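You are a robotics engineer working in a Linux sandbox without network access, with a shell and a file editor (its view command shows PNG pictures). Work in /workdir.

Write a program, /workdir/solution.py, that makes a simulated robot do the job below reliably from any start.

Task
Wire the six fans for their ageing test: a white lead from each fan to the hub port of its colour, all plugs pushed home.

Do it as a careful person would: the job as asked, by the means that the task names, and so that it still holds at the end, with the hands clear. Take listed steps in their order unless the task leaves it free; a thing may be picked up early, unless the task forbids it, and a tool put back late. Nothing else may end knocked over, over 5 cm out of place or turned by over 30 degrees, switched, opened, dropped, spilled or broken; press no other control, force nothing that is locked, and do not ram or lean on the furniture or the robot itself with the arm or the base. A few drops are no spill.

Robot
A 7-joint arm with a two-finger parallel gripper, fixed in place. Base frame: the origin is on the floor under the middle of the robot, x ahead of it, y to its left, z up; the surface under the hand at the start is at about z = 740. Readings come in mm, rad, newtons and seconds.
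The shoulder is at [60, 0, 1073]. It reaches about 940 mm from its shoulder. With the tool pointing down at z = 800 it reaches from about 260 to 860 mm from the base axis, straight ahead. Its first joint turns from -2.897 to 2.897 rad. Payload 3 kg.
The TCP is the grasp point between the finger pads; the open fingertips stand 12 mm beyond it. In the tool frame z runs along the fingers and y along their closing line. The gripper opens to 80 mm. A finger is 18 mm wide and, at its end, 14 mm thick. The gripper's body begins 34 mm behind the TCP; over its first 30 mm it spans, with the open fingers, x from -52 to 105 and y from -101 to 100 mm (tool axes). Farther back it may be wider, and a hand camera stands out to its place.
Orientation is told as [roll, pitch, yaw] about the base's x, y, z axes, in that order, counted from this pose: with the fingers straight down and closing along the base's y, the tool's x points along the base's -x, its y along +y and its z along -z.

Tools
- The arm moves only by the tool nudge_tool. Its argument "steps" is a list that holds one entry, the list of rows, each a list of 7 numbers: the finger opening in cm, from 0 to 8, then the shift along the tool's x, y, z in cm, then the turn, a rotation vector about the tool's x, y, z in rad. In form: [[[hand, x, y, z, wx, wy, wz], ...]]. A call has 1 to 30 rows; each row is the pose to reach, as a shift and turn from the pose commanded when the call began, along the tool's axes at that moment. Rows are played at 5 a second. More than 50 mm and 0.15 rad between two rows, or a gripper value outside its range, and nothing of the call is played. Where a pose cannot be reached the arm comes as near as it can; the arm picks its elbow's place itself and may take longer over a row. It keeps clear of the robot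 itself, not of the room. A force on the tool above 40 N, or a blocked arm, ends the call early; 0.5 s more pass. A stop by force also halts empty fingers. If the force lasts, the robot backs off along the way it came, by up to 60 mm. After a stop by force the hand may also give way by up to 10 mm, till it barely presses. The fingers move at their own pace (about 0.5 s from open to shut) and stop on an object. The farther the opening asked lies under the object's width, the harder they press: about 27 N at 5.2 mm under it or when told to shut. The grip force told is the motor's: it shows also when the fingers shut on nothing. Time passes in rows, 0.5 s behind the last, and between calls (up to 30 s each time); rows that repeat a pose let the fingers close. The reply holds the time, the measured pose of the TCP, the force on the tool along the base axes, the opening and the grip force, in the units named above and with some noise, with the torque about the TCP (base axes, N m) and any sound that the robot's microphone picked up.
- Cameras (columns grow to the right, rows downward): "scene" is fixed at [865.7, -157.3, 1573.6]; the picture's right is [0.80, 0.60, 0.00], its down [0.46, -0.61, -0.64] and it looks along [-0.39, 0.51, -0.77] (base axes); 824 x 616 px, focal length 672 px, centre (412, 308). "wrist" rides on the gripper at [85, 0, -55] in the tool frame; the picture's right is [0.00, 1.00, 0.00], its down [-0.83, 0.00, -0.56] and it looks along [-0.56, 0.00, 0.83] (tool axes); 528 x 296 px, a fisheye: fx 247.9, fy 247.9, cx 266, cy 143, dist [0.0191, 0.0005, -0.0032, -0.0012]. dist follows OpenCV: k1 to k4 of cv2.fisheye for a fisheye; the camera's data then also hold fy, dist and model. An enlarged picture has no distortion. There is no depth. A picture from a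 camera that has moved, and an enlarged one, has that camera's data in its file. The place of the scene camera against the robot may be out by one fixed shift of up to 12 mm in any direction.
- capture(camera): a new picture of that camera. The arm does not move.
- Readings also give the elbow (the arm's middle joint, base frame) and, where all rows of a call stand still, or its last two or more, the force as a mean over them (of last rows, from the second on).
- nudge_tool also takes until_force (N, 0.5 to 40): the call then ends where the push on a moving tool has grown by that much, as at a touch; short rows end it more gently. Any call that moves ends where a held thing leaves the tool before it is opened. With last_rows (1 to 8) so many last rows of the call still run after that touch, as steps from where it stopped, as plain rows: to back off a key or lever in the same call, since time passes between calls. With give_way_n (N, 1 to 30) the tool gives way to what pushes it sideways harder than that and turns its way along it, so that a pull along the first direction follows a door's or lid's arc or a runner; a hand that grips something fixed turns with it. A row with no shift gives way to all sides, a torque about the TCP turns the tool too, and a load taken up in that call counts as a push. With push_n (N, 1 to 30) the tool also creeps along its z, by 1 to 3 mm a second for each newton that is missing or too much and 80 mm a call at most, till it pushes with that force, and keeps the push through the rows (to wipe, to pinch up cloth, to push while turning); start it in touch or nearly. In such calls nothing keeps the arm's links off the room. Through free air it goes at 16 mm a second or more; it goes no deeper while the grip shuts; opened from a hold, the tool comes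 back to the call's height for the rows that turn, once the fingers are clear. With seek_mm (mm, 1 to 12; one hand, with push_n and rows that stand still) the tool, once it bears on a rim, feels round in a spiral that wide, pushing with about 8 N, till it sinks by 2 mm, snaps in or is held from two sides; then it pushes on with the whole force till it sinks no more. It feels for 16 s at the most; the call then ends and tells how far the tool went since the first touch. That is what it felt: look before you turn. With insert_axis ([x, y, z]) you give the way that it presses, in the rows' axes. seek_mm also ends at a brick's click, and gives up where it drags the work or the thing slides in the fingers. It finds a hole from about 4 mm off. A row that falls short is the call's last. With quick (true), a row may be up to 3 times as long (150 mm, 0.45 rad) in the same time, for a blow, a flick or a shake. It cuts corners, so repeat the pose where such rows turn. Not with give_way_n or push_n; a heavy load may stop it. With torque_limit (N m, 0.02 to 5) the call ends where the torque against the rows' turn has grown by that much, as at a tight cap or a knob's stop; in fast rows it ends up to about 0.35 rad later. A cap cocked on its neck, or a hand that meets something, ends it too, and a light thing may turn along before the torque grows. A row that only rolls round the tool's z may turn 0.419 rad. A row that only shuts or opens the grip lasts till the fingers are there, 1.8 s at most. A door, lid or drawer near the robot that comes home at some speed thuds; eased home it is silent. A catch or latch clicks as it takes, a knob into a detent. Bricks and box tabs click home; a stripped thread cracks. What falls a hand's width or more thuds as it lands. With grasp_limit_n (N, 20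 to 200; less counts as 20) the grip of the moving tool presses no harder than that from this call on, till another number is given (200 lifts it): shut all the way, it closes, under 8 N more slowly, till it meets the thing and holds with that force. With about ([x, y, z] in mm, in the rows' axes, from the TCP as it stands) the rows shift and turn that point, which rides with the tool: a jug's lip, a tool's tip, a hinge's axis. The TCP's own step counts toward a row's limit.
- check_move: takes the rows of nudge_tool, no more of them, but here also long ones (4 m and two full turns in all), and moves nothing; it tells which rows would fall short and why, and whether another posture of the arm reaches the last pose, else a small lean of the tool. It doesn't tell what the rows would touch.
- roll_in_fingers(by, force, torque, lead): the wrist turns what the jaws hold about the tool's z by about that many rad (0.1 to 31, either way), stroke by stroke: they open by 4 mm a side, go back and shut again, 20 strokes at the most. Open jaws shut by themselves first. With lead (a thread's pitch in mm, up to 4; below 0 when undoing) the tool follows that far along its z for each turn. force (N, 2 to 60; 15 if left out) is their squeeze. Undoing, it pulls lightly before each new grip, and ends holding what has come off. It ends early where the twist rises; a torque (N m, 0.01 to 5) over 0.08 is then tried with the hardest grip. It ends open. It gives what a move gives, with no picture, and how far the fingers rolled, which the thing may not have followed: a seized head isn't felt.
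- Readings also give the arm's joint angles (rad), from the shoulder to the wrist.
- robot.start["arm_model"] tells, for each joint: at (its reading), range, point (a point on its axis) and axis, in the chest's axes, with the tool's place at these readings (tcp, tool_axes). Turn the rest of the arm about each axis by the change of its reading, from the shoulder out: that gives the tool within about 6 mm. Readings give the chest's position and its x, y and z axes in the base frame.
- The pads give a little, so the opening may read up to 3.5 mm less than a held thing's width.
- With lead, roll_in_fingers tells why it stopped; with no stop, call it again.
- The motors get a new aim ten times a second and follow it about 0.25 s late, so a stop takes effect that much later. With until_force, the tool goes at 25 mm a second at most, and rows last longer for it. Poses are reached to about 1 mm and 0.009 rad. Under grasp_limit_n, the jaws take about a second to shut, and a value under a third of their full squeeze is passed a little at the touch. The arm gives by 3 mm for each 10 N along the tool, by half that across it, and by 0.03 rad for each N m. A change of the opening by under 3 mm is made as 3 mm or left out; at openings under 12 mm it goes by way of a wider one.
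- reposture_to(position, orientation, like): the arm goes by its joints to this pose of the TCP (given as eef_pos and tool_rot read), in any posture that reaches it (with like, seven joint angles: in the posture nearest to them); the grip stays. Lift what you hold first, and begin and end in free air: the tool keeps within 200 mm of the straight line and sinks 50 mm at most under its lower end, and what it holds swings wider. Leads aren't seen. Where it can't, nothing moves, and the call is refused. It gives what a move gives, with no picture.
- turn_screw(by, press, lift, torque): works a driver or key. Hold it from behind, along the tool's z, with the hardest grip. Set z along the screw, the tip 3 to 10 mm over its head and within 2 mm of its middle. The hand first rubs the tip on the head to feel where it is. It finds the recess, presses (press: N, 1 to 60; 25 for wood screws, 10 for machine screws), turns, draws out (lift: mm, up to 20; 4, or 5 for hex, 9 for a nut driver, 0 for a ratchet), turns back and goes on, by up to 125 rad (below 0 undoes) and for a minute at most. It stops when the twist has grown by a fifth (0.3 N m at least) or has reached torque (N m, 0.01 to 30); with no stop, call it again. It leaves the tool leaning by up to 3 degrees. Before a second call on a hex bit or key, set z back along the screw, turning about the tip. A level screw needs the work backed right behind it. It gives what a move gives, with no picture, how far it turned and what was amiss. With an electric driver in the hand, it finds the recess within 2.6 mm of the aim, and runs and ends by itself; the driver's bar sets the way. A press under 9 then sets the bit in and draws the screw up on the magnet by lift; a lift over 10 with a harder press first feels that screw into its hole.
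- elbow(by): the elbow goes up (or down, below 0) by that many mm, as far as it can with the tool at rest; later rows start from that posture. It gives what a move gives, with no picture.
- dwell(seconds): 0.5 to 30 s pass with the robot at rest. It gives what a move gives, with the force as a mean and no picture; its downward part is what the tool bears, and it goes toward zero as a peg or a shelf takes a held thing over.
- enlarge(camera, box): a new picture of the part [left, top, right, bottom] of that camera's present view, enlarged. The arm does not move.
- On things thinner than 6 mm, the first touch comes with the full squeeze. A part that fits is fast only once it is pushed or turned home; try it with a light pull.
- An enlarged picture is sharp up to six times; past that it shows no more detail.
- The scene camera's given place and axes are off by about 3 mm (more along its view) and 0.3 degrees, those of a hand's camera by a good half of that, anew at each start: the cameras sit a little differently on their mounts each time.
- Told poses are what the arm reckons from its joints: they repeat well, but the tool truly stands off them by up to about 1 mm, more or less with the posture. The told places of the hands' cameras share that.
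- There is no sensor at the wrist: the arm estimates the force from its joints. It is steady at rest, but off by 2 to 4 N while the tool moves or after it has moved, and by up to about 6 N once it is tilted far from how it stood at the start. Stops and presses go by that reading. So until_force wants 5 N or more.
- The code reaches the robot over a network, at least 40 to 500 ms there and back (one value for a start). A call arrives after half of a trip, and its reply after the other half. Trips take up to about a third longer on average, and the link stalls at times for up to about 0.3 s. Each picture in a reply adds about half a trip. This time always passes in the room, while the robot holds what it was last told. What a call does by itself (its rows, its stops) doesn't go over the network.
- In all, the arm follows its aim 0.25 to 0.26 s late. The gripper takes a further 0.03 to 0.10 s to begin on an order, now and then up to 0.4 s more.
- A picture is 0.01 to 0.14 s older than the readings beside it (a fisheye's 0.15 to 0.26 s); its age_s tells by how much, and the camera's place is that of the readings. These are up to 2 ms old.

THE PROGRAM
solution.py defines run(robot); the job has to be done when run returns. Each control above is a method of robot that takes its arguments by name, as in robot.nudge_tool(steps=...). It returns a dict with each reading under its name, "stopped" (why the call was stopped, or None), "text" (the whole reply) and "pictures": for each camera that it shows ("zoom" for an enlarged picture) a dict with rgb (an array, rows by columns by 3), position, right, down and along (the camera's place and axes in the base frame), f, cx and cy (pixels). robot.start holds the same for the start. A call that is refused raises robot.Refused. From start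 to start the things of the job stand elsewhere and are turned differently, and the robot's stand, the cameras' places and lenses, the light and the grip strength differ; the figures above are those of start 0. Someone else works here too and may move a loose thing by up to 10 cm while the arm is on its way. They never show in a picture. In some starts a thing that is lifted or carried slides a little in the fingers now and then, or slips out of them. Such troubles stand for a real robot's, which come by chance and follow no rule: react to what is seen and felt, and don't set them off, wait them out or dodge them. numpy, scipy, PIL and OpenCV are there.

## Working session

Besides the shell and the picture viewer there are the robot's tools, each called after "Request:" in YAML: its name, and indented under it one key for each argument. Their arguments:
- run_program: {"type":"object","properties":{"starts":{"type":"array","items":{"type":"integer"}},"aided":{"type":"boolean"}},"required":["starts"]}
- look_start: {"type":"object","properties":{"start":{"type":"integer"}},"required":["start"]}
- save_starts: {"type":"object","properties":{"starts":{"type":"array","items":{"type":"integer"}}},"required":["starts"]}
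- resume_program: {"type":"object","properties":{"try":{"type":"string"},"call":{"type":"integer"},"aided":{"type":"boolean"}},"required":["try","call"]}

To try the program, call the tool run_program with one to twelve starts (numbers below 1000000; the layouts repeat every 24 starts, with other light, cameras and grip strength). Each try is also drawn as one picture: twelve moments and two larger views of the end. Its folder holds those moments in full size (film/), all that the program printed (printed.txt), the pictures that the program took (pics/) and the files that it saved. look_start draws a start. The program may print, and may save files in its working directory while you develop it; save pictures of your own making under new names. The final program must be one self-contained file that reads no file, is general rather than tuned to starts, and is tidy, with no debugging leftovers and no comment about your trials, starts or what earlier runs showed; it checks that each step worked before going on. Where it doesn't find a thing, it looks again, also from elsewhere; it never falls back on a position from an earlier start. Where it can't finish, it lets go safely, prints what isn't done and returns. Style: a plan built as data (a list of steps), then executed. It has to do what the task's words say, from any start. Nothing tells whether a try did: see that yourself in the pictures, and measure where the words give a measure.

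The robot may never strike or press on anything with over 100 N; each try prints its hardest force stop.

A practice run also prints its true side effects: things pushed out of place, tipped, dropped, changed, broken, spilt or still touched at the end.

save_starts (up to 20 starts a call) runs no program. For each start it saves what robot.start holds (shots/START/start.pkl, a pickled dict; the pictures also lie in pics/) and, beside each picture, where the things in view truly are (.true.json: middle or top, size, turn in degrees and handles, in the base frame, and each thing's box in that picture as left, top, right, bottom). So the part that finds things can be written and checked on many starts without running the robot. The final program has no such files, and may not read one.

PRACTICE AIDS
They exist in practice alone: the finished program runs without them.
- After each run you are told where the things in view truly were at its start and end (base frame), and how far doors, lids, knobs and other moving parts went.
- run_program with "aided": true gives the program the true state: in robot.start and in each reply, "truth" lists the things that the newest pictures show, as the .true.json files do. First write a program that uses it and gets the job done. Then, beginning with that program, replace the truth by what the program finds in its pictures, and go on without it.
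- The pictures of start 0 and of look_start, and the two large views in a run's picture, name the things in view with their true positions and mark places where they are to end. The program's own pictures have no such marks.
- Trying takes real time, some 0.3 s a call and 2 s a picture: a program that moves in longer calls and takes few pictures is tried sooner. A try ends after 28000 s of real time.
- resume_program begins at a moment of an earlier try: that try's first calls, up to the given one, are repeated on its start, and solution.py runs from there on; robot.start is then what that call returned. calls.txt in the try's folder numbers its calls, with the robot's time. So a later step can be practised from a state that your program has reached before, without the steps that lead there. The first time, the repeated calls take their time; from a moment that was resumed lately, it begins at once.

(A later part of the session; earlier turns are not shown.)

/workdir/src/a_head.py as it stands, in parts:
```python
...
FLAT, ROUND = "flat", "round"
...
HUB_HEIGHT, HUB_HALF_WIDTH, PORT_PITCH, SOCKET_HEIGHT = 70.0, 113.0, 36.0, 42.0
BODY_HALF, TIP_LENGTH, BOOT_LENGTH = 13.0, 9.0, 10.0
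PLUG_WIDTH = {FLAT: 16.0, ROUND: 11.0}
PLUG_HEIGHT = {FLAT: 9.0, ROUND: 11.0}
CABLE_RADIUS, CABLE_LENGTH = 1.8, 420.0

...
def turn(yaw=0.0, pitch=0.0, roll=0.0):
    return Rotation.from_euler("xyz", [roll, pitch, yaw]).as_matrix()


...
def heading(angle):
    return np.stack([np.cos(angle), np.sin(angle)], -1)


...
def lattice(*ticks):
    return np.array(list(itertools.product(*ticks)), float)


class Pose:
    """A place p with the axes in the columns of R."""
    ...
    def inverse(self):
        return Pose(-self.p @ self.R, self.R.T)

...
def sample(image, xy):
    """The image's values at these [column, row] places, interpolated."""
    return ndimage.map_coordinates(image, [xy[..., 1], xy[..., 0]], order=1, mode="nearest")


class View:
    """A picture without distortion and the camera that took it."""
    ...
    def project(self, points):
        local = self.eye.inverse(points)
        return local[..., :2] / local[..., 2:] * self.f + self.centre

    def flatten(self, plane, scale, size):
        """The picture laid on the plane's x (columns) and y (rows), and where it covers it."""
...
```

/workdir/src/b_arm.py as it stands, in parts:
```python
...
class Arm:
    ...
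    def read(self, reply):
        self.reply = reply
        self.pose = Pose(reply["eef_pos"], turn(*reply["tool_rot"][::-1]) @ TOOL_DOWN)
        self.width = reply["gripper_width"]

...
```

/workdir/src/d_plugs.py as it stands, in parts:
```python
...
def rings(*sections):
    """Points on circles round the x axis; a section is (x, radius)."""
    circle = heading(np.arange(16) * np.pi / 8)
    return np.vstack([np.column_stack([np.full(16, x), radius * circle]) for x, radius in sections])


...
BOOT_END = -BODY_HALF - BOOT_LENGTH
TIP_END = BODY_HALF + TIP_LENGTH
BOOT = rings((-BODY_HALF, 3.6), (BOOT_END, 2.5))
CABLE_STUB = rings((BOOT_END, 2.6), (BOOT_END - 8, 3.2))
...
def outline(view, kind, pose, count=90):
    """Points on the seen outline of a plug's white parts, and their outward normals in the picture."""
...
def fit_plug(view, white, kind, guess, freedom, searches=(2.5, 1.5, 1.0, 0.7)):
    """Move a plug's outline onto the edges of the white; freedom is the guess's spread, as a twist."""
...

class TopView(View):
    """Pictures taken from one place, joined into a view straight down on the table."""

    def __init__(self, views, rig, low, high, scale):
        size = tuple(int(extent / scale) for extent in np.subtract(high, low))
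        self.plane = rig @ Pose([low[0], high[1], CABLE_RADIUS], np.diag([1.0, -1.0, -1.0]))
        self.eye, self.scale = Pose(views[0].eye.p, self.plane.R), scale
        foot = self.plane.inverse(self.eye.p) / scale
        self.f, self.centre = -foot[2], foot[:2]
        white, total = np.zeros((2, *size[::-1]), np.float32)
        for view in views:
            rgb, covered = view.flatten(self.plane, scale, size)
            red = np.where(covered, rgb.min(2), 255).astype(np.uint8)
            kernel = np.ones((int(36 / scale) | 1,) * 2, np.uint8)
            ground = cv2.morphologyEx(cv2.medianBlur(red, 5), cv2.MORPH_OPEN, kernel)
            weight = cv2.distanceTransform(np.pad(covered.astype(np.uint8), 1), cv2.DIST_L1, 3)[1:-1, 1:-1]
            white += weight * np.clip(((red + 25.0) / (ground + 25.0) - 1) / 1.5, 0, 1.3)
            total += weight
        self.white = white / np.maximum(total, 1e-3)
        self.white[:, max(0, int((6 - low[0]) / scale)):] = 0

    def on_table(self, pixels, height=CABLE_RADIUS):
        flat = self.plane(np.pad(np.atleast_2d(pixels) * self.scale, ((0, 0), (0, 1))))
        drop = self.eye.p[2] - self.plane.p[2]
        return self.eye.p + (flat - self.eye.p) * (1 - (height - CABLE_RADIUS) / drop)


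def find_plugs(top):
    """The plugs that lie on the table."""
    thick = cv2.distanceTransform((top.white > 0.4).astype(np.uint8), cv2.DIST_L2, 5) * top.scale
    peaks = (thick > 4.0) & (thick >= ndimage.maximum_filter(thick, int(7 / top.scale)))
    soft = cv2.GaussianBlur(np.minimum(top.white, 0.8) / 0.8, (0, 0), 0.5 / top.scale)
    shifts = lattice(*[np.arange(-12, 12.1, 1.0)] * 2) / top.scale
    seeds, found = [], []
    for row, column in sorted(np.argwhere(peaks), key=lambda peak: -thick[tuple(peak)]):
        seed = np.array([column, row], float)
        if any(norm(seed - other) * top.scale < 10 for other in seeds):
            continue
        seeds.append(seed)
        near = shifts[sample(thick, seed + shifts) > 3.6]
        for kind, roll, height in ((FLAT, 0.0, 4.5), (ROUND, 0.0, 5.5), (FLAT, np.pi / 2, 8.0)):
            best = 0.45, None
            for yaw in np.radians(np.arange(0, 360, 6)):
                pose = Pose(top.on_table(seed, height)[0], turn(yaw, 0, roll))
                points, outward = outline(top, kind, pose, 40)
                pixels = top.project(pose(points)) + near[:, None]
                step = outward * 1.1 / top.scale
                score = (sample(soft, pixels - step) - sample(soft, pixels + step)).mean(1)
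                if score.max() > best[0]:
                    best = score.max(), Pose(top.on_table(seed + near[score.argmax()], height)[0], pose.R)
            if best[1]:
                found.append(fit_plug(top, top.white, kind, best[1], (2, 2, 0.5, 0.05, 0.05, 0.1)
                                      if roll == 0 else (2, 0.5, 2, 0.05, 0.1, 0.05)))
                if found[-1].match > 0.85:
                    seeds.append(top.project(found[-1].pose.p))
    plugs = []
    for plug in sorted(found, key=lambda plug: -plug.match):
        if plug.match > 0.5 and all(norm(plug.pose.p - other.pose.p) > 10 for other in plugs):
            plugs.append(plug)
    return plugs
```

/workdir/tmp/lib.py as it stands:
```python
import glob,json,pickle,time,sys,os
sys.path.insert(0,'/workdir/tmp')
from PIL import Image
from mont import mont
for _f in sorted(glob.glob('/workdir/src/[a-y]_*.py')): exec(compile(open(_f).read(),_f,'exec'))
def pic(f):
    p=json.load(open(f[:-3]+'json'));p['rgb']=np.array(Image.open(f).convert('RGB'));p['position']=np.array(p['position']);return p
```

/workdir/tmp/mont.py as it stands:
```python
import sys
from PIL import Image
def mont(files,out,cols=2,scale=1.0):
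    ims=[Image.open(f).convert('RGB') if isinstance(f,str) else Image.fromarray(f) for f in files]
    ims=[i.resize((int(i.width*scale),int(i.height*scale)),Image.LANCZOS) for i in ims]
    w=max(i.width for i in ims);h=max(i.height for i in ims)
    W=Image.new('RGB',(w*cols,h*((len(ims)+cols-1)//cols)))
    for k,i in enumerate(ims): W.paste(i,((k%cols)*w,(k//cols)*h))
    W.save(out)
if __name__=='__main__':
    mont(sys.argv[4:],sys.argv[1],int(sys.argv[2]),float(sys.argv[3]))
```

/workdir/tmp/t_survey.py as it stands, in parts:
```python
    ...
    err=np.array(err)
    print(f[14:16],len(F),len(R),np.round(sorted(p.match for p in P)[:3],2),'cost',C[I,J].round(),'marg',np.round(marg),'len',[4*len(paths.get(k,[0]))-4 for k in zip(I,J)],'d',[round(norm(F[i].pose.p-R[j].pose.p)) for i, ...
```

```bash
cd /workdir; python3 - <<'EOF'
s=open('src/a_head.py').read()
s=s.replace("1.8, 420.0","1.8, 454.0")
open('src/a_head.py','w').write(s)
s=open('src/d_plugs.py').read()
s=s.replace('''        for kind, roll, height in ((FLAT, 0.0, 4.5), (ROUND, 0.0, 5.5), (FLAT, np.pi / 2, 8.0)):
            best = 0.45, None
            for yaw in np.radians(np.arange(0, 360, 6)):
''','''        yaws = np.radians(np.arange(0, 360, 6))
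        backward = -np.pad(heading(yaws), ((0, 0), (0, 1)))[:, None] * np.arange(4, 30, 2)[:, None]
        yaws = yaws[sample(swollen, top.project(top.on_table(seed) + backward)).min(1) > 0.4]
        for kind, roll, height in ((FLAT, 0.0, 4.5), (ROUND, 0.0, 5.5), (FLAT, np.pi / 2, 8.0)):
            best = 0.45, None
            for yaw in yaws:
''').replace('''    shifts = lattice(''','''    swollen = ndimage.maximum_filter(top.white, int(6 / top.scale))
    shifts = lattice(''')
open('src/d_plugs.py','w').write(s)
EOF
cat >> tmp/lib.py <<'EOF'
np.set_printoptions(linewidth=200,suppress=True)
def draw(im,view,plug,k=1,col=None):
    pts,_=outline(view,plug.kind,plug.pose)
    for q in view.project(plug.pose(pts)): cv2.circle(im,tuple(int(round(((c+.5)*k-.5)*16)) for c in q),12,col or ((255,0,0) if plug.kind==FLAT else (0,200,0)),-1,cv2.LINE_AA,4)
def grey(top): return np.repeat(np.clip(top.white*200,0,255).astype(np.uint8)[...,None],3,2)
EOF
python3 - <<'EOF'
exec(open('/workdir/tmp/lib.py').read())
ims=[];W={FLAT:[],ROUND:[]}
for f in sorted(glob.glob('runs/007_*/data.pkl'))+sorted(glob.glob('runs/008_*/data.pkl')):
    d=pickle.load(open(f,'rb'));rig=Pose(*d.get('pose',d['rig']));rig=Pose([*rig.p[:2],740],turn(np.round(rig.yaw/(np.pi/4))*np.pi/4))
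    for p,t in zip(d['close'],[t for t in d['truth'] if 'plug' in t['name']][2:]):
        c=rig.inverse(t['centre'])[:2];top=TopView([View(p)],rig,c-60,c+60,.2)
        kind=t['name'].split()[0];g=Pose(t['centre'],turn(np.radians(t['yaw']+90)))@Pose([-4.5,0,0]);g.p[2]=740+PLUG_HEIGHT[kind]/2
        q=fit_plug(top,top.white,kind,g,(2,2,.1,.01,.01,.1),(4,2.5,1.5,1,.7))
        X,Y=np.meshgrid(np.arange(-40,25,.1),np.arange(-12,12.01,.1));im=sample(top.white,top.project(q.pose(np.stack([X,Y,0*X],-1))));W[kind].append(im/im[120,400])
for k in W:
    m=np.median(W[k],0);print(k,[(x,round(float((m[:,int((x+40)*10)]>.45).sum()*.1),1)) for x in (-35,-26,-24,-23,-22,-18,-14,-13.3,-12.8,-12,-11,0,11,12,12.8,13.3,15)]);ims.append(np.clip(m*220,0,255).astype(np.uint8))
for s in (9,20):
    d=pickle.load(open(f'runs/008_start{s}/data.pkl','rb'));rig=Pose(*d['pose']);rig=Pose(rig.p,turn(np.round(rig.yaw/(np.pi/4))*np.pi/4));t=time.time()
    top=TopView([View(p) for p in d['survey']],rig,(-430,-565),(20,565),.5);im=grey(top)
    for p in find_plugs(top): draw(im,top,p)
    print(time.time()-t)
    ims.append(np.rot90(im)[:,100:-100].copy())
mont(ims[2:],'tmp/a.png',1,.7)
EOF
```

```text
flat [(-35, 3.5), (-26, 3.5), (-24, 3.5), (-23, 4.8), (-22, 5.1), (-18, 6.1), (-14, 14.1), (-13.3, 15.9), (-12.8, 16.3), (-12, 16.5), (-11, 16.5), (0, 16.5), (11, 16.5), (12, 16.4), (12.8, 15.7), (13.3, 14.6), (15, 12.3)]
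round [(-35, 3.4), (-26, 3.5), (-24, 3.5), (-23, 5.0), (-22, 5.3), (-18, 6.3), (-14, 10.7), (-13.3, 11.1), (-12.8, 11.1), (-12, 11.1), (-11, 11.1), (0, 11.1), (11, 11.1), (12, 11.1), (12.8, 11.1), (13.3, 4.4), (15, 2.7)]
11.2600679397583
13.252029657363892
```

View /workdir/tmp/a.png

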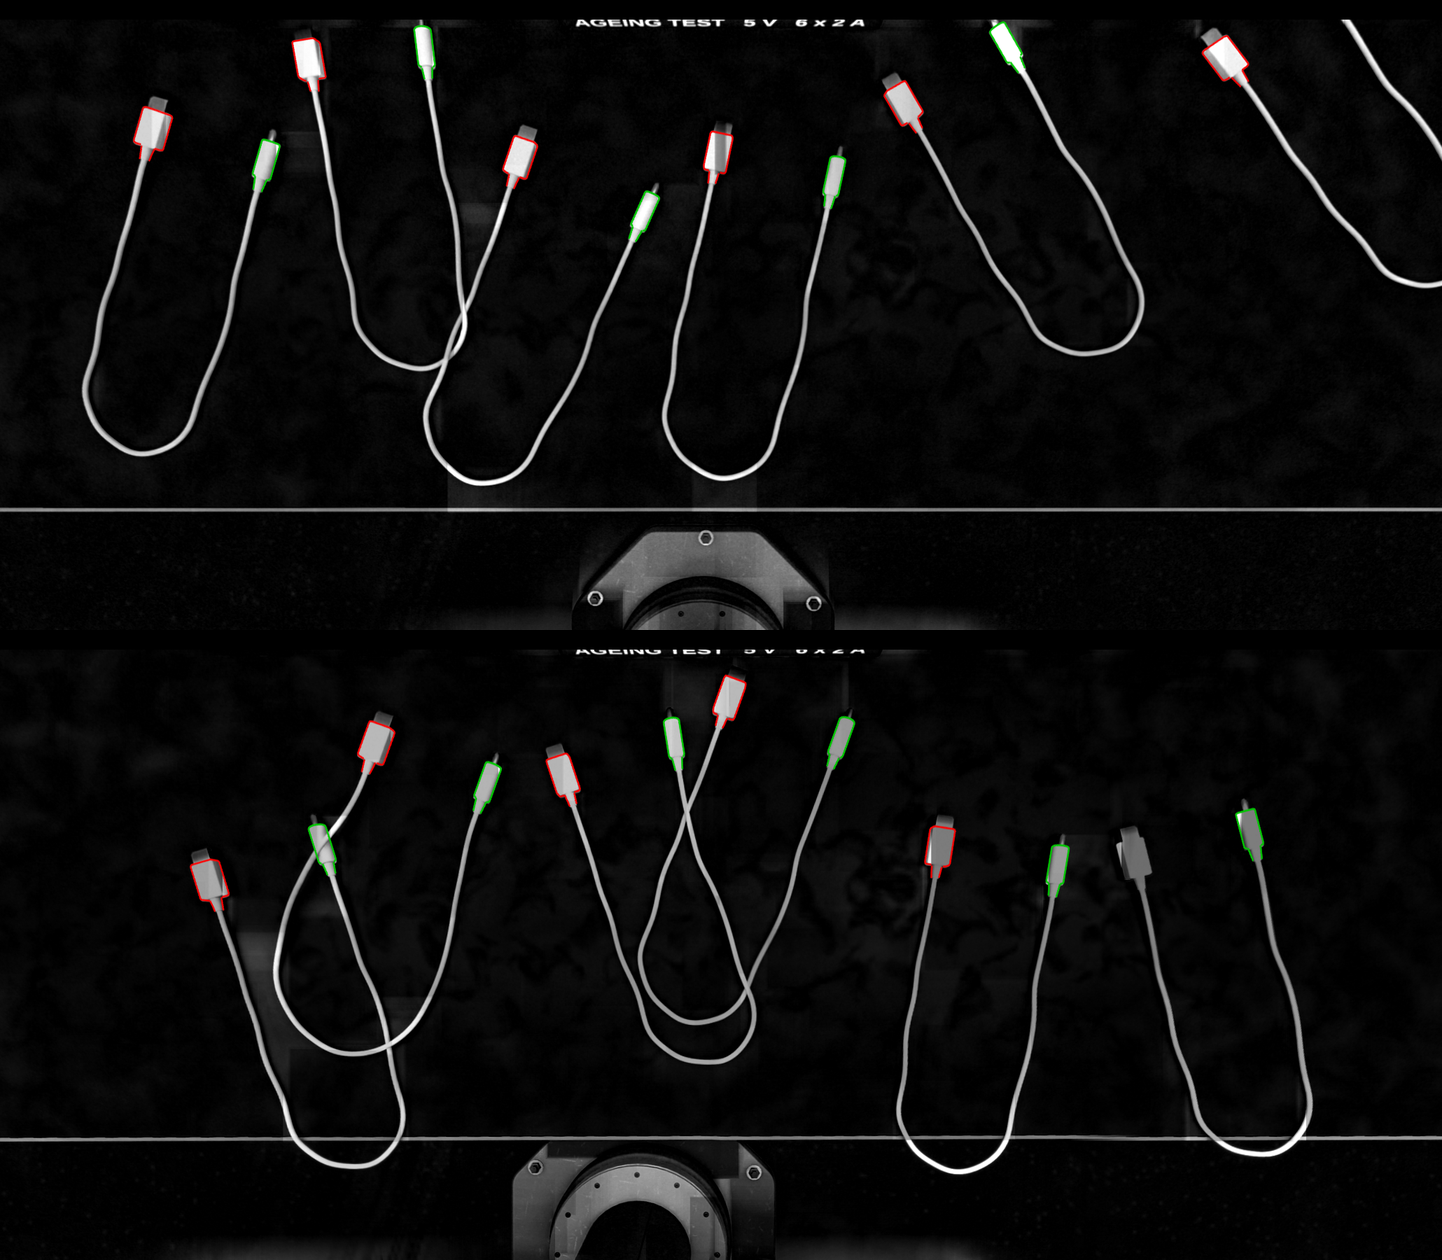

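```bash
cd /workdir; python3 - <<'EOF'
s=open('src/d_plugs.py').read()
a=s.index("        white, total = np.zeros");b=s.index("    def on_table")
s=s[:a]+'''        white, total = np.zeros((2, *size[::-1]), np.float32)
        open_table = np.ones(size[::-1], np.uint8)
        block = self.project(rig(lattice((0, 400), (-RIG_HALF_WIDTH, RIG_HALF_WIDTH), (0,))))
        block = np.vstack([block, self.project(rig(lattice((0, 400), (-355, 355), (58,))))])
        cv2.fillConvexPoly(open_table, cv2.convexHull(block.astype(np.int32)), 0)
        for view in views:
            rgb, covered = view.flatten(self.plane, scale, size)
            left, top, width, height = cv2.boundingRect(covered.astype(np.uint8))
            part = np.s_[top:top + height, left:left + width]
            margin = cv2.distanceTransform(np.pad(covered[part].astype(np.uint8), 1), cv2.DIST_L1, 3)[1:-1, 1:-1]
            white[part] += margin * whiteness(rgb[part], covered[part] & (open_table[part] > 0), scale)
            total[part] += margin
        self.white = white / np.maximum(total, 1e-3)

'''+s[b:]
s=s.replace('''class TopView(View):''','''def whiteness(rgb, valid, scale):
    """0 on the ground and about 1 on narrow white things, but for the table's long light edge."""
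    pale = np.where(valid, rgb.min(2), 255).astype(np.uint8)
    kernel = np.ones((int(36 / scale) | 1,) * 2, np.uint8)
    ground = cv2.morphologyEx(cv2.medianBlur(pale, 5), cv2.MORPH_OPEN, kernel)
    if len(pale) * scale > 250:
        line = np.ones((int(220 / scale) | 1, 1), np.uint8)
        widened = cv2.dilate(pale, np.ones((1, 3), np.uint8))
        ground = np.maximum(ground, cv2.morphologyEx(widened, cv2.MORPH_OPEN, line))
    rise = cv2.subtract(pale, ground) * valid
    peak = cv2.dilate(cv2.medianBlur(rise, 3), np.ones((int(14 / scale) | 1,) * 2, np.uint8))
    peak = cv2.blur(peak.astype(np.float32), (int(8 / scale) | 1,) * 2)
    return np.minimum(rise / np.maximum(peak, 0.6 * ground + 25), 1.2)


class TopView(View):''')
s=s.replace('''                found.append(fit_plug(top, top.white, kind, best[1], (2, 2, 0.5, 0.05, 0.05, 0.1)
                                      if roll == 0 else (2, 0.5, 2, 0.05, 0.1, 0.05)))
                if found[-1].match > 0.85:
                    seeds.append(top.project(found[-1].pose.p))
''','''                freedom = (2, 0.5, 2, 0.03, 0.1, 0.03) if roll else (2, 2, 0.5, 0.03, 0.03, 0.1)
                plug = fit_plug(top, top.white, kind, best[1], freedom)
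                found.append(plug._replace(match=plug.match - 0.1 * bool(roll)))
                if plug.match > 0.85:
                    seeds.append(top.project(plug.pose.p))
''')
s=s.replace("BOOT = rings((-BODY_HALF, 3.6), (BOOT_END, 2.5))","BOOT = rings((-BODY_HALF, 3.7), (BOOT_END, 2.45))")
open('src/d_plugs.py','w').write(s)
s=open('src/a_head.py').read()
s=s.replace("BODY_HALF, TIP_LENGTH","RIG_HALF_WIDTH = 372.0\nBODY_HALF, TIP_LENGTH").replace("1.8, 454","1.75, 454")
s=s.replace('''    return ndimage.map_coordinates(image, [xy[..., 1], xy[..., 0]], order=1, mode="nearest")
''','''    places = np.asarray(xy, np.float32).reshape(-1, 2)
    grid = np.resize(places, (len(places) // 64 + 1, 64, 2))
    values = cv2.remap(image, grid, None, cv2.INTER_LINEAR, borderMode=cv2.BORDER_REPLICATE)
    return values.ravel()[:len(places)].reshape(xy.shape[:-1])
''')
open('src/a_head.py','w').write(s)
EOF
sed -i 's/(20,565)/(60,565)/; s/^    print(f\[14:16\],len(F)/    err[:,0]-=4.5;print(f[14:16],len(F)/' tmp/t_survey.py; python3 -m cProfile -o tmp/prof tmp/t_survey.py; python3 -c "
import pstats;pstats.Stats('/workdir/tmp/prof').sort_stats('cumtime').print_stats(14)" | tail -17 | cut -c1-150
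```

```text
0/ 8 6 [0.56 0.58 0.86] cost [3. 3. 4. 4. 9. 3.] marg [77. 77. 52. 76. 37. 77.] len [456, 456, 456, 456, 428, 456] d [84, 84, 104, 93, 83, 84] [1.1 1.5 4.1 0.7] 1.0 [ 1.  10.   3.3]
10 6 6 [0.87 0.97 0.98] cost [4. 4. 5. 6. 5. 5.] marg [150.   5.   5.  40.  27.  27.] len [456, 456, 456, 456, 452, 456] d [84, 84, 84, 84, 85, 84] [1.  0.5 2.1 1.1] 1.0 [0.7 9.5 2.1]
14 6 5 [0.87 0.9  0.91] cost [4. 7. 6. 3. 5.] marg [76. 73. 17. 17. 75.] len [452, 456, 452, 456, 452] d [84, 84, 84, 84, 84] [ 1.2 84.9  1.6  0.7] 0.0 [0.6 9.2 2.2]
20 6 6 [0.82 0.83 0.85] cost [4. 5. 3. 3. 3. 4.] marg [ 27.  27.   5.   5. 152. 151.] len [456, 456, 456, 456, 456, 456] d [84, 84, 83, 84, 84, 84] [1.3 1.5 1.7 0.3] 1.0 [0.6 9.5 2.2]
22 6 6 [0.89 0.94 0.95] cost [3. 4. 3. 4. 3. 2.] marg [104.   8.   8.  89. 153. 154.] len [452, 452, 452, 456, 452, 452] d [82, 84, 84, 84, 84, 85] [2.6 2.9 1.6 0.5] 1.0 [ 0.7 10.   2.2]
23 6 6 [0.73 0.82 0.85] cost [ 2.  3. 13.  6. 10.  3.] marg [144.  55.  90.  55. 137. 144.] len [452, 460, 456, 456, 460, 460] d [84, 84, 84, 84, 84, 85] [1.8 2.3 0.8 0.6] 1.0 [0.7 8.7 2.3]
3/ 6 6 [0.88 0.92 0.93] cost [4. 4. 3. 3. 3. 3.] marg [  5.   5. 104. 104. 153. 153.] len [460, 456, 456, 456, 456, 452] d [85, 84, 84, 84, 84, 84] [1.4 2.9 1.6 1.2] 1.0 [0.7 4.1 2.2]
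5/ 6 6 [0.94 0.95 0.95] cost [2. 4. 4. 5. 5. 9.] marg [106.   7.   7. 109. 109. 146.] len [456, 456, 456, 460, 456, 456] d [84, 93, 88, 85, 85, 85] [1.7 2.5 0.6 0.9] 1.0 [1.  9.3 2. ]
6/ 5 6 [0.9  0.94 0.95] cost [6. 3. 4. 6. 6.] marg [11. 63. 68. 74. 74.] len [452, 456, 456, 436, 460] d [84, 84, 84, 84, 84] [73.6  9.   2.5  6. ] 1.0 [ 0.8 11.4  1.9]
7/ 6 6 [0.85 0.89 0.94] cost [5. 5. 4. 4. 2. 4.] marg [ 12.  12.  22.  22. 100. 107.] len [456, 452, 456, 456, 456, 456] d [84, 84, 84, 84, 84, 85] [2.8 2.8 2.2 0.5] 1.0 [ 0.7 12.4  2.4]
8/ 6 6 [0.75 0.93 0.94] cost [ 3.  4.  4.  4.  3. 16.] marg [ 49.  49.   6.   6. 142. 140.] len [452, 452, 456, 452, 456, 460] d [83, 84, 84, 84, 84, 84] [1.8 3.  2.4 0.9] 1.0 [ 0.7 12.1  2.2]
9/ 6 6 [0.81 0.9  0.93] cost [3. 4. 3. 3. 2. 3.] marg [154. 104. 104. 154. 154. 154.] len [452, 452, 456, 456, 452, 452] d [84, 83, 97, 84, 84, 84] [4.3 1.7 2.7 0.5] 1.0 [0.6 9.9 2.2]
   ncalls  tottime  percall  cumtime  percall filename:lineno(function)
    542/1    0.010    0.000  153.462  153.462 {built-in method builtins.exec}
        1    0.030    0.030  153.462  153.462 tmp/t_survey.py:1(<module>)
       12   20.302    1.692  116.097    9.675 /workdir/src/d_plugs.py:123(find_plugs)
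    64052   14.357    0.000   46.471    0.001 /workdir/src/d_plugs.py:28(outline)
   189666    1.436    0.000   30.195    0.000 /workdir/src/a_head.py:98(sample)
       73    6.257    0.086   27.260    0.373 /workdir/src/e_trace.py:23(follow_cable)
   189666   21.216    0.000   21.216    0.000 {remap}
     9855    2.202    0.000    8.952    0.001 /workdir/src/e_trace.py:10(unlike_cable)
       12    0.340    0.028    8.814    0.734 /workdir/src/d_plugs.py:97(__init__)
    64387    1.154    0.000    8.677    0.000 /workdir/src/d_plugs.py:117(on_table)
   771331    1.054    0.000    8.091    0.000 /workdir/src/a_head.py:55(norm)
  1587966    8.059    0.000    8.059    0.000 {method 'reduce' of 'numpy.ufunc' objects}
   391501    3.011    0.000    7.149    0.000 /workdir/src/a_head.py:115(project)
```

```bash
cd /workdir; python3 - <<'EOF'
exec(open('/workdir/tmp/lib.py').read())
ims=[]
for s in (0,6,14):
    d=pickle.load(open(f'runs/008_start{s}/data.pkl','rb'));rig=Pose(*d['pose']);rig=Pose(rig.p,turn(np.round(rig.yaw/(np.pi/4))*np.pi/4));t=time.time()
    top=TopView([View(p) for p in d['survey']],rig,(-430,-565),(60,565),.5);im=grey(top)
    for p in find_plugs(top): draw(im,top,p)
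    ims.append(np.rot90(im)[:,100:-100].copy())
mont(ims,'tmp/a.png',1,.55)
EOF
```

```text
(no output)
```

View /workdir/tmp/a.png

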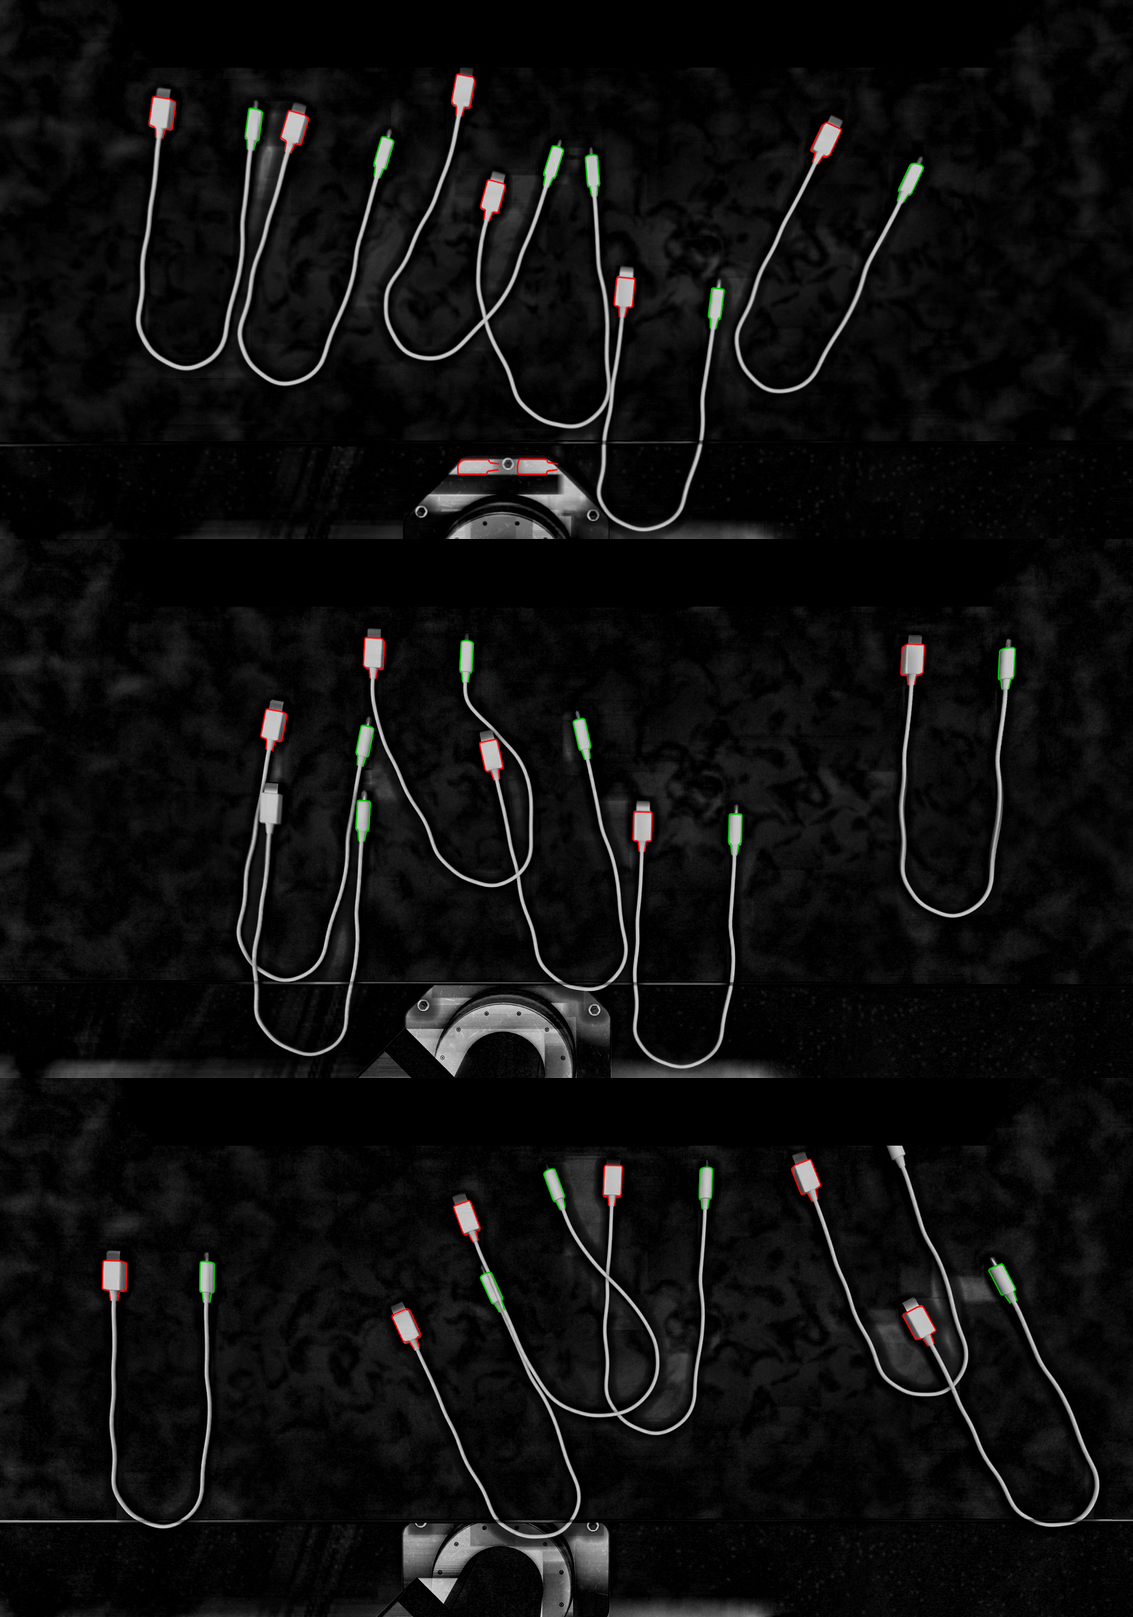

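```bash
cd /workdir && ls && ls src tmp && cat src/a_head.py src/b_arm.py
```

```text
pics
runs
shots
solution.py
src
start0
tmp
src:
a_head.py
b_arm.py
c_rig.py
d_plugs.py
e_trace.py

tmp:
a.png
b.png
base.py
coarse.py
lib.py
m0.png
m1.png
m2.png
m3.png
mont.py
prof
rigs.pkl
t_survey.py
tri.py
"""Wire six fans to the hub ports of their colours.

Lengths are in mm. The rig's frame has its origin on the table under the middle of the hub's
front, x into the sockets, y along the row and z up. A plug's frame has its origin in the middle
of its white body and x toward its metal tip.
"""
import itertools
from collections import namedtuple

import cv2
import numpy as np
from scipy import ndimage
from scipy.optimize import linear_sum_assignment
from scipy.spatial.transform import Rotation

FLAT, ROUND = "flat", "round"

# The parts.
HUB_HEIGHT, HUB_HALF_WIDTH, PORT_PITCH, SOCKET_HEIGHT = 70.0, 113.0, 36.0, 42.0
RIG_HALF_WIDTH = 372.0
BODY_HALF, TIP_LENGTH, BOOT_LENGTH = 13.0, 9.0, 10.0
PLUG_WIDTH = {FLAT: 16.0, ROUND: 11.0}
PLUG_HEIGHT = {FLAT: 9.0, ROUND: 11.0}
CABLE_RADIUS, CABLE_LENGTH = 1.75, 454.0

# The robot.
NOMINAL_TABLE = 740.0
SHOULDER = np.array([60.0, 0.0, 1073.0])
WRIST_IN_TOOL = np.array([0.0, 0.0, -207.0])
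WRIST_OFFSET, ARM_REACH = 88.0, 706.0
CAMERA_IN_TOOL, CAMERA_LEAN = np.array([85.0, 0.0, -55.0]), 0.598
FINGER_TIP, FINGER_HALF, FINGER_THICK = 12.0, 9.0, 14.5
TOOL_DOWN = np.diag([-1.0, 1.0, -1.0])
UP = np.array([0.0, 0.0, 1.0])


class Trouble(Exception):
    """A step did not have the result that it should have."""


# ---------------------------------------------------------------- geometry

def turn(yaw=0.0, pitch=0.0, roll=0.0):
    return Rotation.from_euler("xyz", [roll, pitch, yaw]).as_matrix()


def wrap(angle):
    return (angle + np.pi) % (2 * np.pi) - np.pi


def heading(angle):
    return np.stack([np.cos(angle), np.sin(angle)], -1)


def norm(vectors):
    return np.linalg.norm(vectors, axis=-1)


def lattice(*ticks):
    return np.array(list(itertools.product(*ticks)), float)


class Pose:
    """A place p with the axes in the columns of R."""

    def __init__(self, p=(0, 0, 0), R=np.eye(3)):
        self.p, self.R = np.array(p, float), np.array(R, float)

    def __call__(self, points):
        return np.asarray(points, float) @ self.R.T + self.p

    def __matmul__(self, other):
        return Pose(self(other.p), self.R @ other.R)

    @property
    def inverse(self):
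        return Pose(-self.p @ self.R, self.R.T)

    @property
    def yaw(self):
        return np.arctan2(self.R[1, 0], self.R[0, 0])

    def shifted(self, shift):
        return Pose(self.p + shift, self.R)

    def nudged(self, twist):
        """Shifted along and turned about its own axes."""
        return self @ Pose(twist[:3], Rotation.from_rotvec(twist[3:]).as_matrix())


def stretch(tool):
    """How far the wrist is from the shoulder with the tool at this pose."""
    to_flange = tool(WRIST_IN_TOOL) - SHOULDER
    along = to_flange @ tool.R[:, 2]
    return np.hypot(along, np.sqrt(to_flange @ to_flange - along ** 2) - WRIST_OFFSET)


def sample(image, xy):
    """The image's values at these [column, row] places, interpolated."""
    places = np.asarray(xy, np.float32).reshape(-1, 2)
    grid = np.resize(places, (len(places) // 64 + 1, 64, 2))
    values = cv2.remap(image, grid, None, cv2.INTER_LINEAR, borderMode=cv2.BORDER_REPLICATE)
    return values.ravel()[:len(places)].reshape(xy.shape[:-1])


class View:
    """A picture without distortion and the camera that took it."""

    def __init__(self, picture, offset=np.zeros(3)):
        self.rgb = np.ascontiguousarray(picture["rgb"])
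        axes = np.column_stack([picture["right"], picture["down"], picture["along"]])
        self.eye = Pose(picture["position"] + offset, axes)
        self.f, self.centre = picture["f"], np.array([picture["cx"], picture["cy"]])

    def project(self, points):
        local = self.eye.inverse(points)
        return local[..., :2] / local[..., 2:] * self.f + self.centre

    def flatten(self, plane, scale, size):
        """The picture laid on the plane's x (columns) and y (rows), and where it covers it."""
        lens = np.array([[self.f, 0, self.centre[0]], [0, self.f, self.centre[1]], [0, 0, 1]])
        local = self.eye.inverse @ plane
        warp = lens @ np.column_stack([local.R[:, :2] * scale, local.p])
        flags = cv2.INTER_LINEAR | cv2.WARP_INVERSE_MAP
        inner = np.pad(np.full(np.subtract(self.rgb.shape[:2], 4), 255, np.uint8), 2)
        depth = np.add.outer(warp[2, 1] * np.arange(size[1]), warp[2, 0] * np.arange(size[0]))
        covered = (cv2.warpPerspective(inner, warp, size, flags=flags) == 255) & (depth > -warp[2, 2])
        return cv2.warpPerspective(self.rgb, warp, size, flags=flags) * covered[..., None], covered

    def slide(self, point, plane_point, normal):
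        """Where the line of sight through the point meets the plane."""
        sight = point - self.eye.p
        return self.eye.p + sight * ((plane_point - self.eye.p) @ normal) / (sight @ normal)


# ---------------------------------------------------------------- the arm and its camera

class Arm:
    """Moves the tool between poses of the base frame and takes the wrist's pictures."""

    def __init__(self, robot):
        self.robot = robot
        self.lens = robot.start["pictures"]["wrist"]
        self.camera_error = np.zeros(3)
        self.opening = min(80.0, robot.start["gripper_width"])
        self.read(robot.start)
        self.aim, self.settled = self.pose, True

    def read(self, reply):
        self.reply = reply
        self.pose = Pose(reply["eef_pos"], turn(*reply["tool_rot"][::-1]) @ TOOL_DOWN)
        self.width = reply["gripper_width"]

    def play(self, poses, **options):
        """One call with a row for each pose; tells whether it ran to its end."""
        rows = []
        for pose in poses:
            step = self.aim.inverse @ pose
            rows.append([float(value) for value in
                         (self.opening / 10, *step.p / 10, *Rotation.from_matrix(step.R).as_rotvec())])
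        self.read(self.robot.nudge_tool(steps=[rows], **options))
        self.settled = all(pose is self.aim for pose in poses) and not options
        miss = poses[-1].inverse @ self.pose
        if self.reply["stopped"] or "push_n" in options or norm(miss.p) > 10:
            self.aim = self.pose
        else:
            self.aim = poses[-1].nudged(0.15 * np.r_[miss.p, Rotation.from_matrix(miss.R).as_rotvec()])
        return not self.reply["stopped"]

    def move(self, *goals, speed=200.0, **options):
        """Go through the goals on straight lines; tells whether nothing stopped it."""
        poses, last = [], self.aim
        for goal in goals:
            step = last.inverse @ goal
            twist = np.r_[step.p, Rotation.from_matrix(step.R).as_rotvec()]
            count = int(max(norm(twist[:3]) / (speed / 5), norm(twist[3:]) / 0.13)) + 1
            poses += [last.nudged(twist * (k + 1) / count) for k in range(count)]
            last = goal
        return all(self.play(poses[k:k + 30], **options) for k in range(0, len(poses), 30))

    def reach(self, *goals, **options):
        """As move, but the last goal has to be reached."""
        if not self.move(*goals, **options) or norm(self.pose.p - goals[-1].p) > 6:
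            raise Trouble(f"the arm fell short of its goal ({self.reply['stopped']})")

    def grip(self, opening):
        self.opening = opening
        self.play([self.aim] * 2)

    def look(self, points):
        """An enlarged wrist picture that just holds these points."""
        if not self.settled:
            self.play([self.aim])
        lens = self.lens
        matrix = np.array([[lens["f"], 0, lens["cx"]], [0, lens["fy"], lens["cy"]], [0, 0, 1]])
        dist = np.array(lens["dist"], float)
        eye = self.pose @ Pose(CAMERA_IN_TOOL, turn(pitch=-CAMERA_LEAN) @ turn(np.pi / 2))
        local = eye.inverse(points)
        wanted = local[:, :2] / local[:, 2:]
        middle, half = (wanted.min(0) + wanted.max(0)) / 2, np.ptp(wanted, axis=0).max() / 2
        aim, reach = middle, 20.0
        for _ in range(8):
            pixel = cv2.fisheye.distortPoints(aim.reshape(1, 1, 2), matrix, dist)[0, 0]
            size = np.array(lens["rgb"].shape[1::-1])
            pixel = np.clip(pixel, 8, size - 8)
            corners = np.clip(pixel + lattice((-reach, reach), (-8, 8)), 0, size)
            shown = cv2.fisheye.undistortPoints(corners[None], matrix, dist)[0]
            aim = aim + 0.7 * (middle - (shown.min(0) + shown.max(0)) / 2)
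            reach = max(8.0, reach * (2 * half / np.ptp(shown, axis=0).max()) ** 0.7)
        box = [int(round(value)) for value in (*corners[0], *corners[-1])]
        picture = self.robot.enlarge(camera="wrist", box=box)["pictures"]["zoom"]
        return View(picture, self.pose.R @ self.camera_error)

    def calibrate(self):
        """Find how the camera sits on its mount, from the seams between pads and fingers."""
        view = self.look(self.pose(lattice((-10, 10), (-56, 56), (-8, 14))))
        seam = self.width / 2 + 9.8
        points = np.vstack([lattice((8.8,), (-seam, seam), np.linspace(-4, 8, 10)),
                            lattice(np.linspace(-7, 7, 10), (0.7 - seam, seam - 0.7), (-6,))])
        outward = np.sign(points) * [0, 0.25, 0]
        light = np.sqrt(view.rgb.mean(2, dtype=np.float32))
        error = np.zeros(3)
        for step, blur in ((0.8, 2.0), (0.15, 0.8)):
            image = cv2.GaussianBlur(light, (0, 0), blur)
            errors = error + step * lattice(*[range(-8, 9)] * 3)
            white, black = (sample(image, view.project(self.pose(points + side - errors[:, None])))
                            for side in (outward, -outward))
            error = errors[(white - black).sum(1).argmax()]
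        self.camera_error = self.camera_error + error


def camera_pose(place, yaw, lean):
    """The tool's pose that has the camera at this place, leaning that far from straight down.

    A place that is too far off is drawn in toward the robot.
    """
    axes = turn(yaw, CAMERA_LEAN - lean) @ TOOL_DOWN
    tool = Pose(place - axes @ CAMERA_IN_TOOL, axes)
    while stretch(tool) > ARM_REACH - 10:
        inward = (SHOULDER - tool.p) * [1, 1, 0]
        tool = tool.shifted(5 * inward / norm(inward))
    return tool
```

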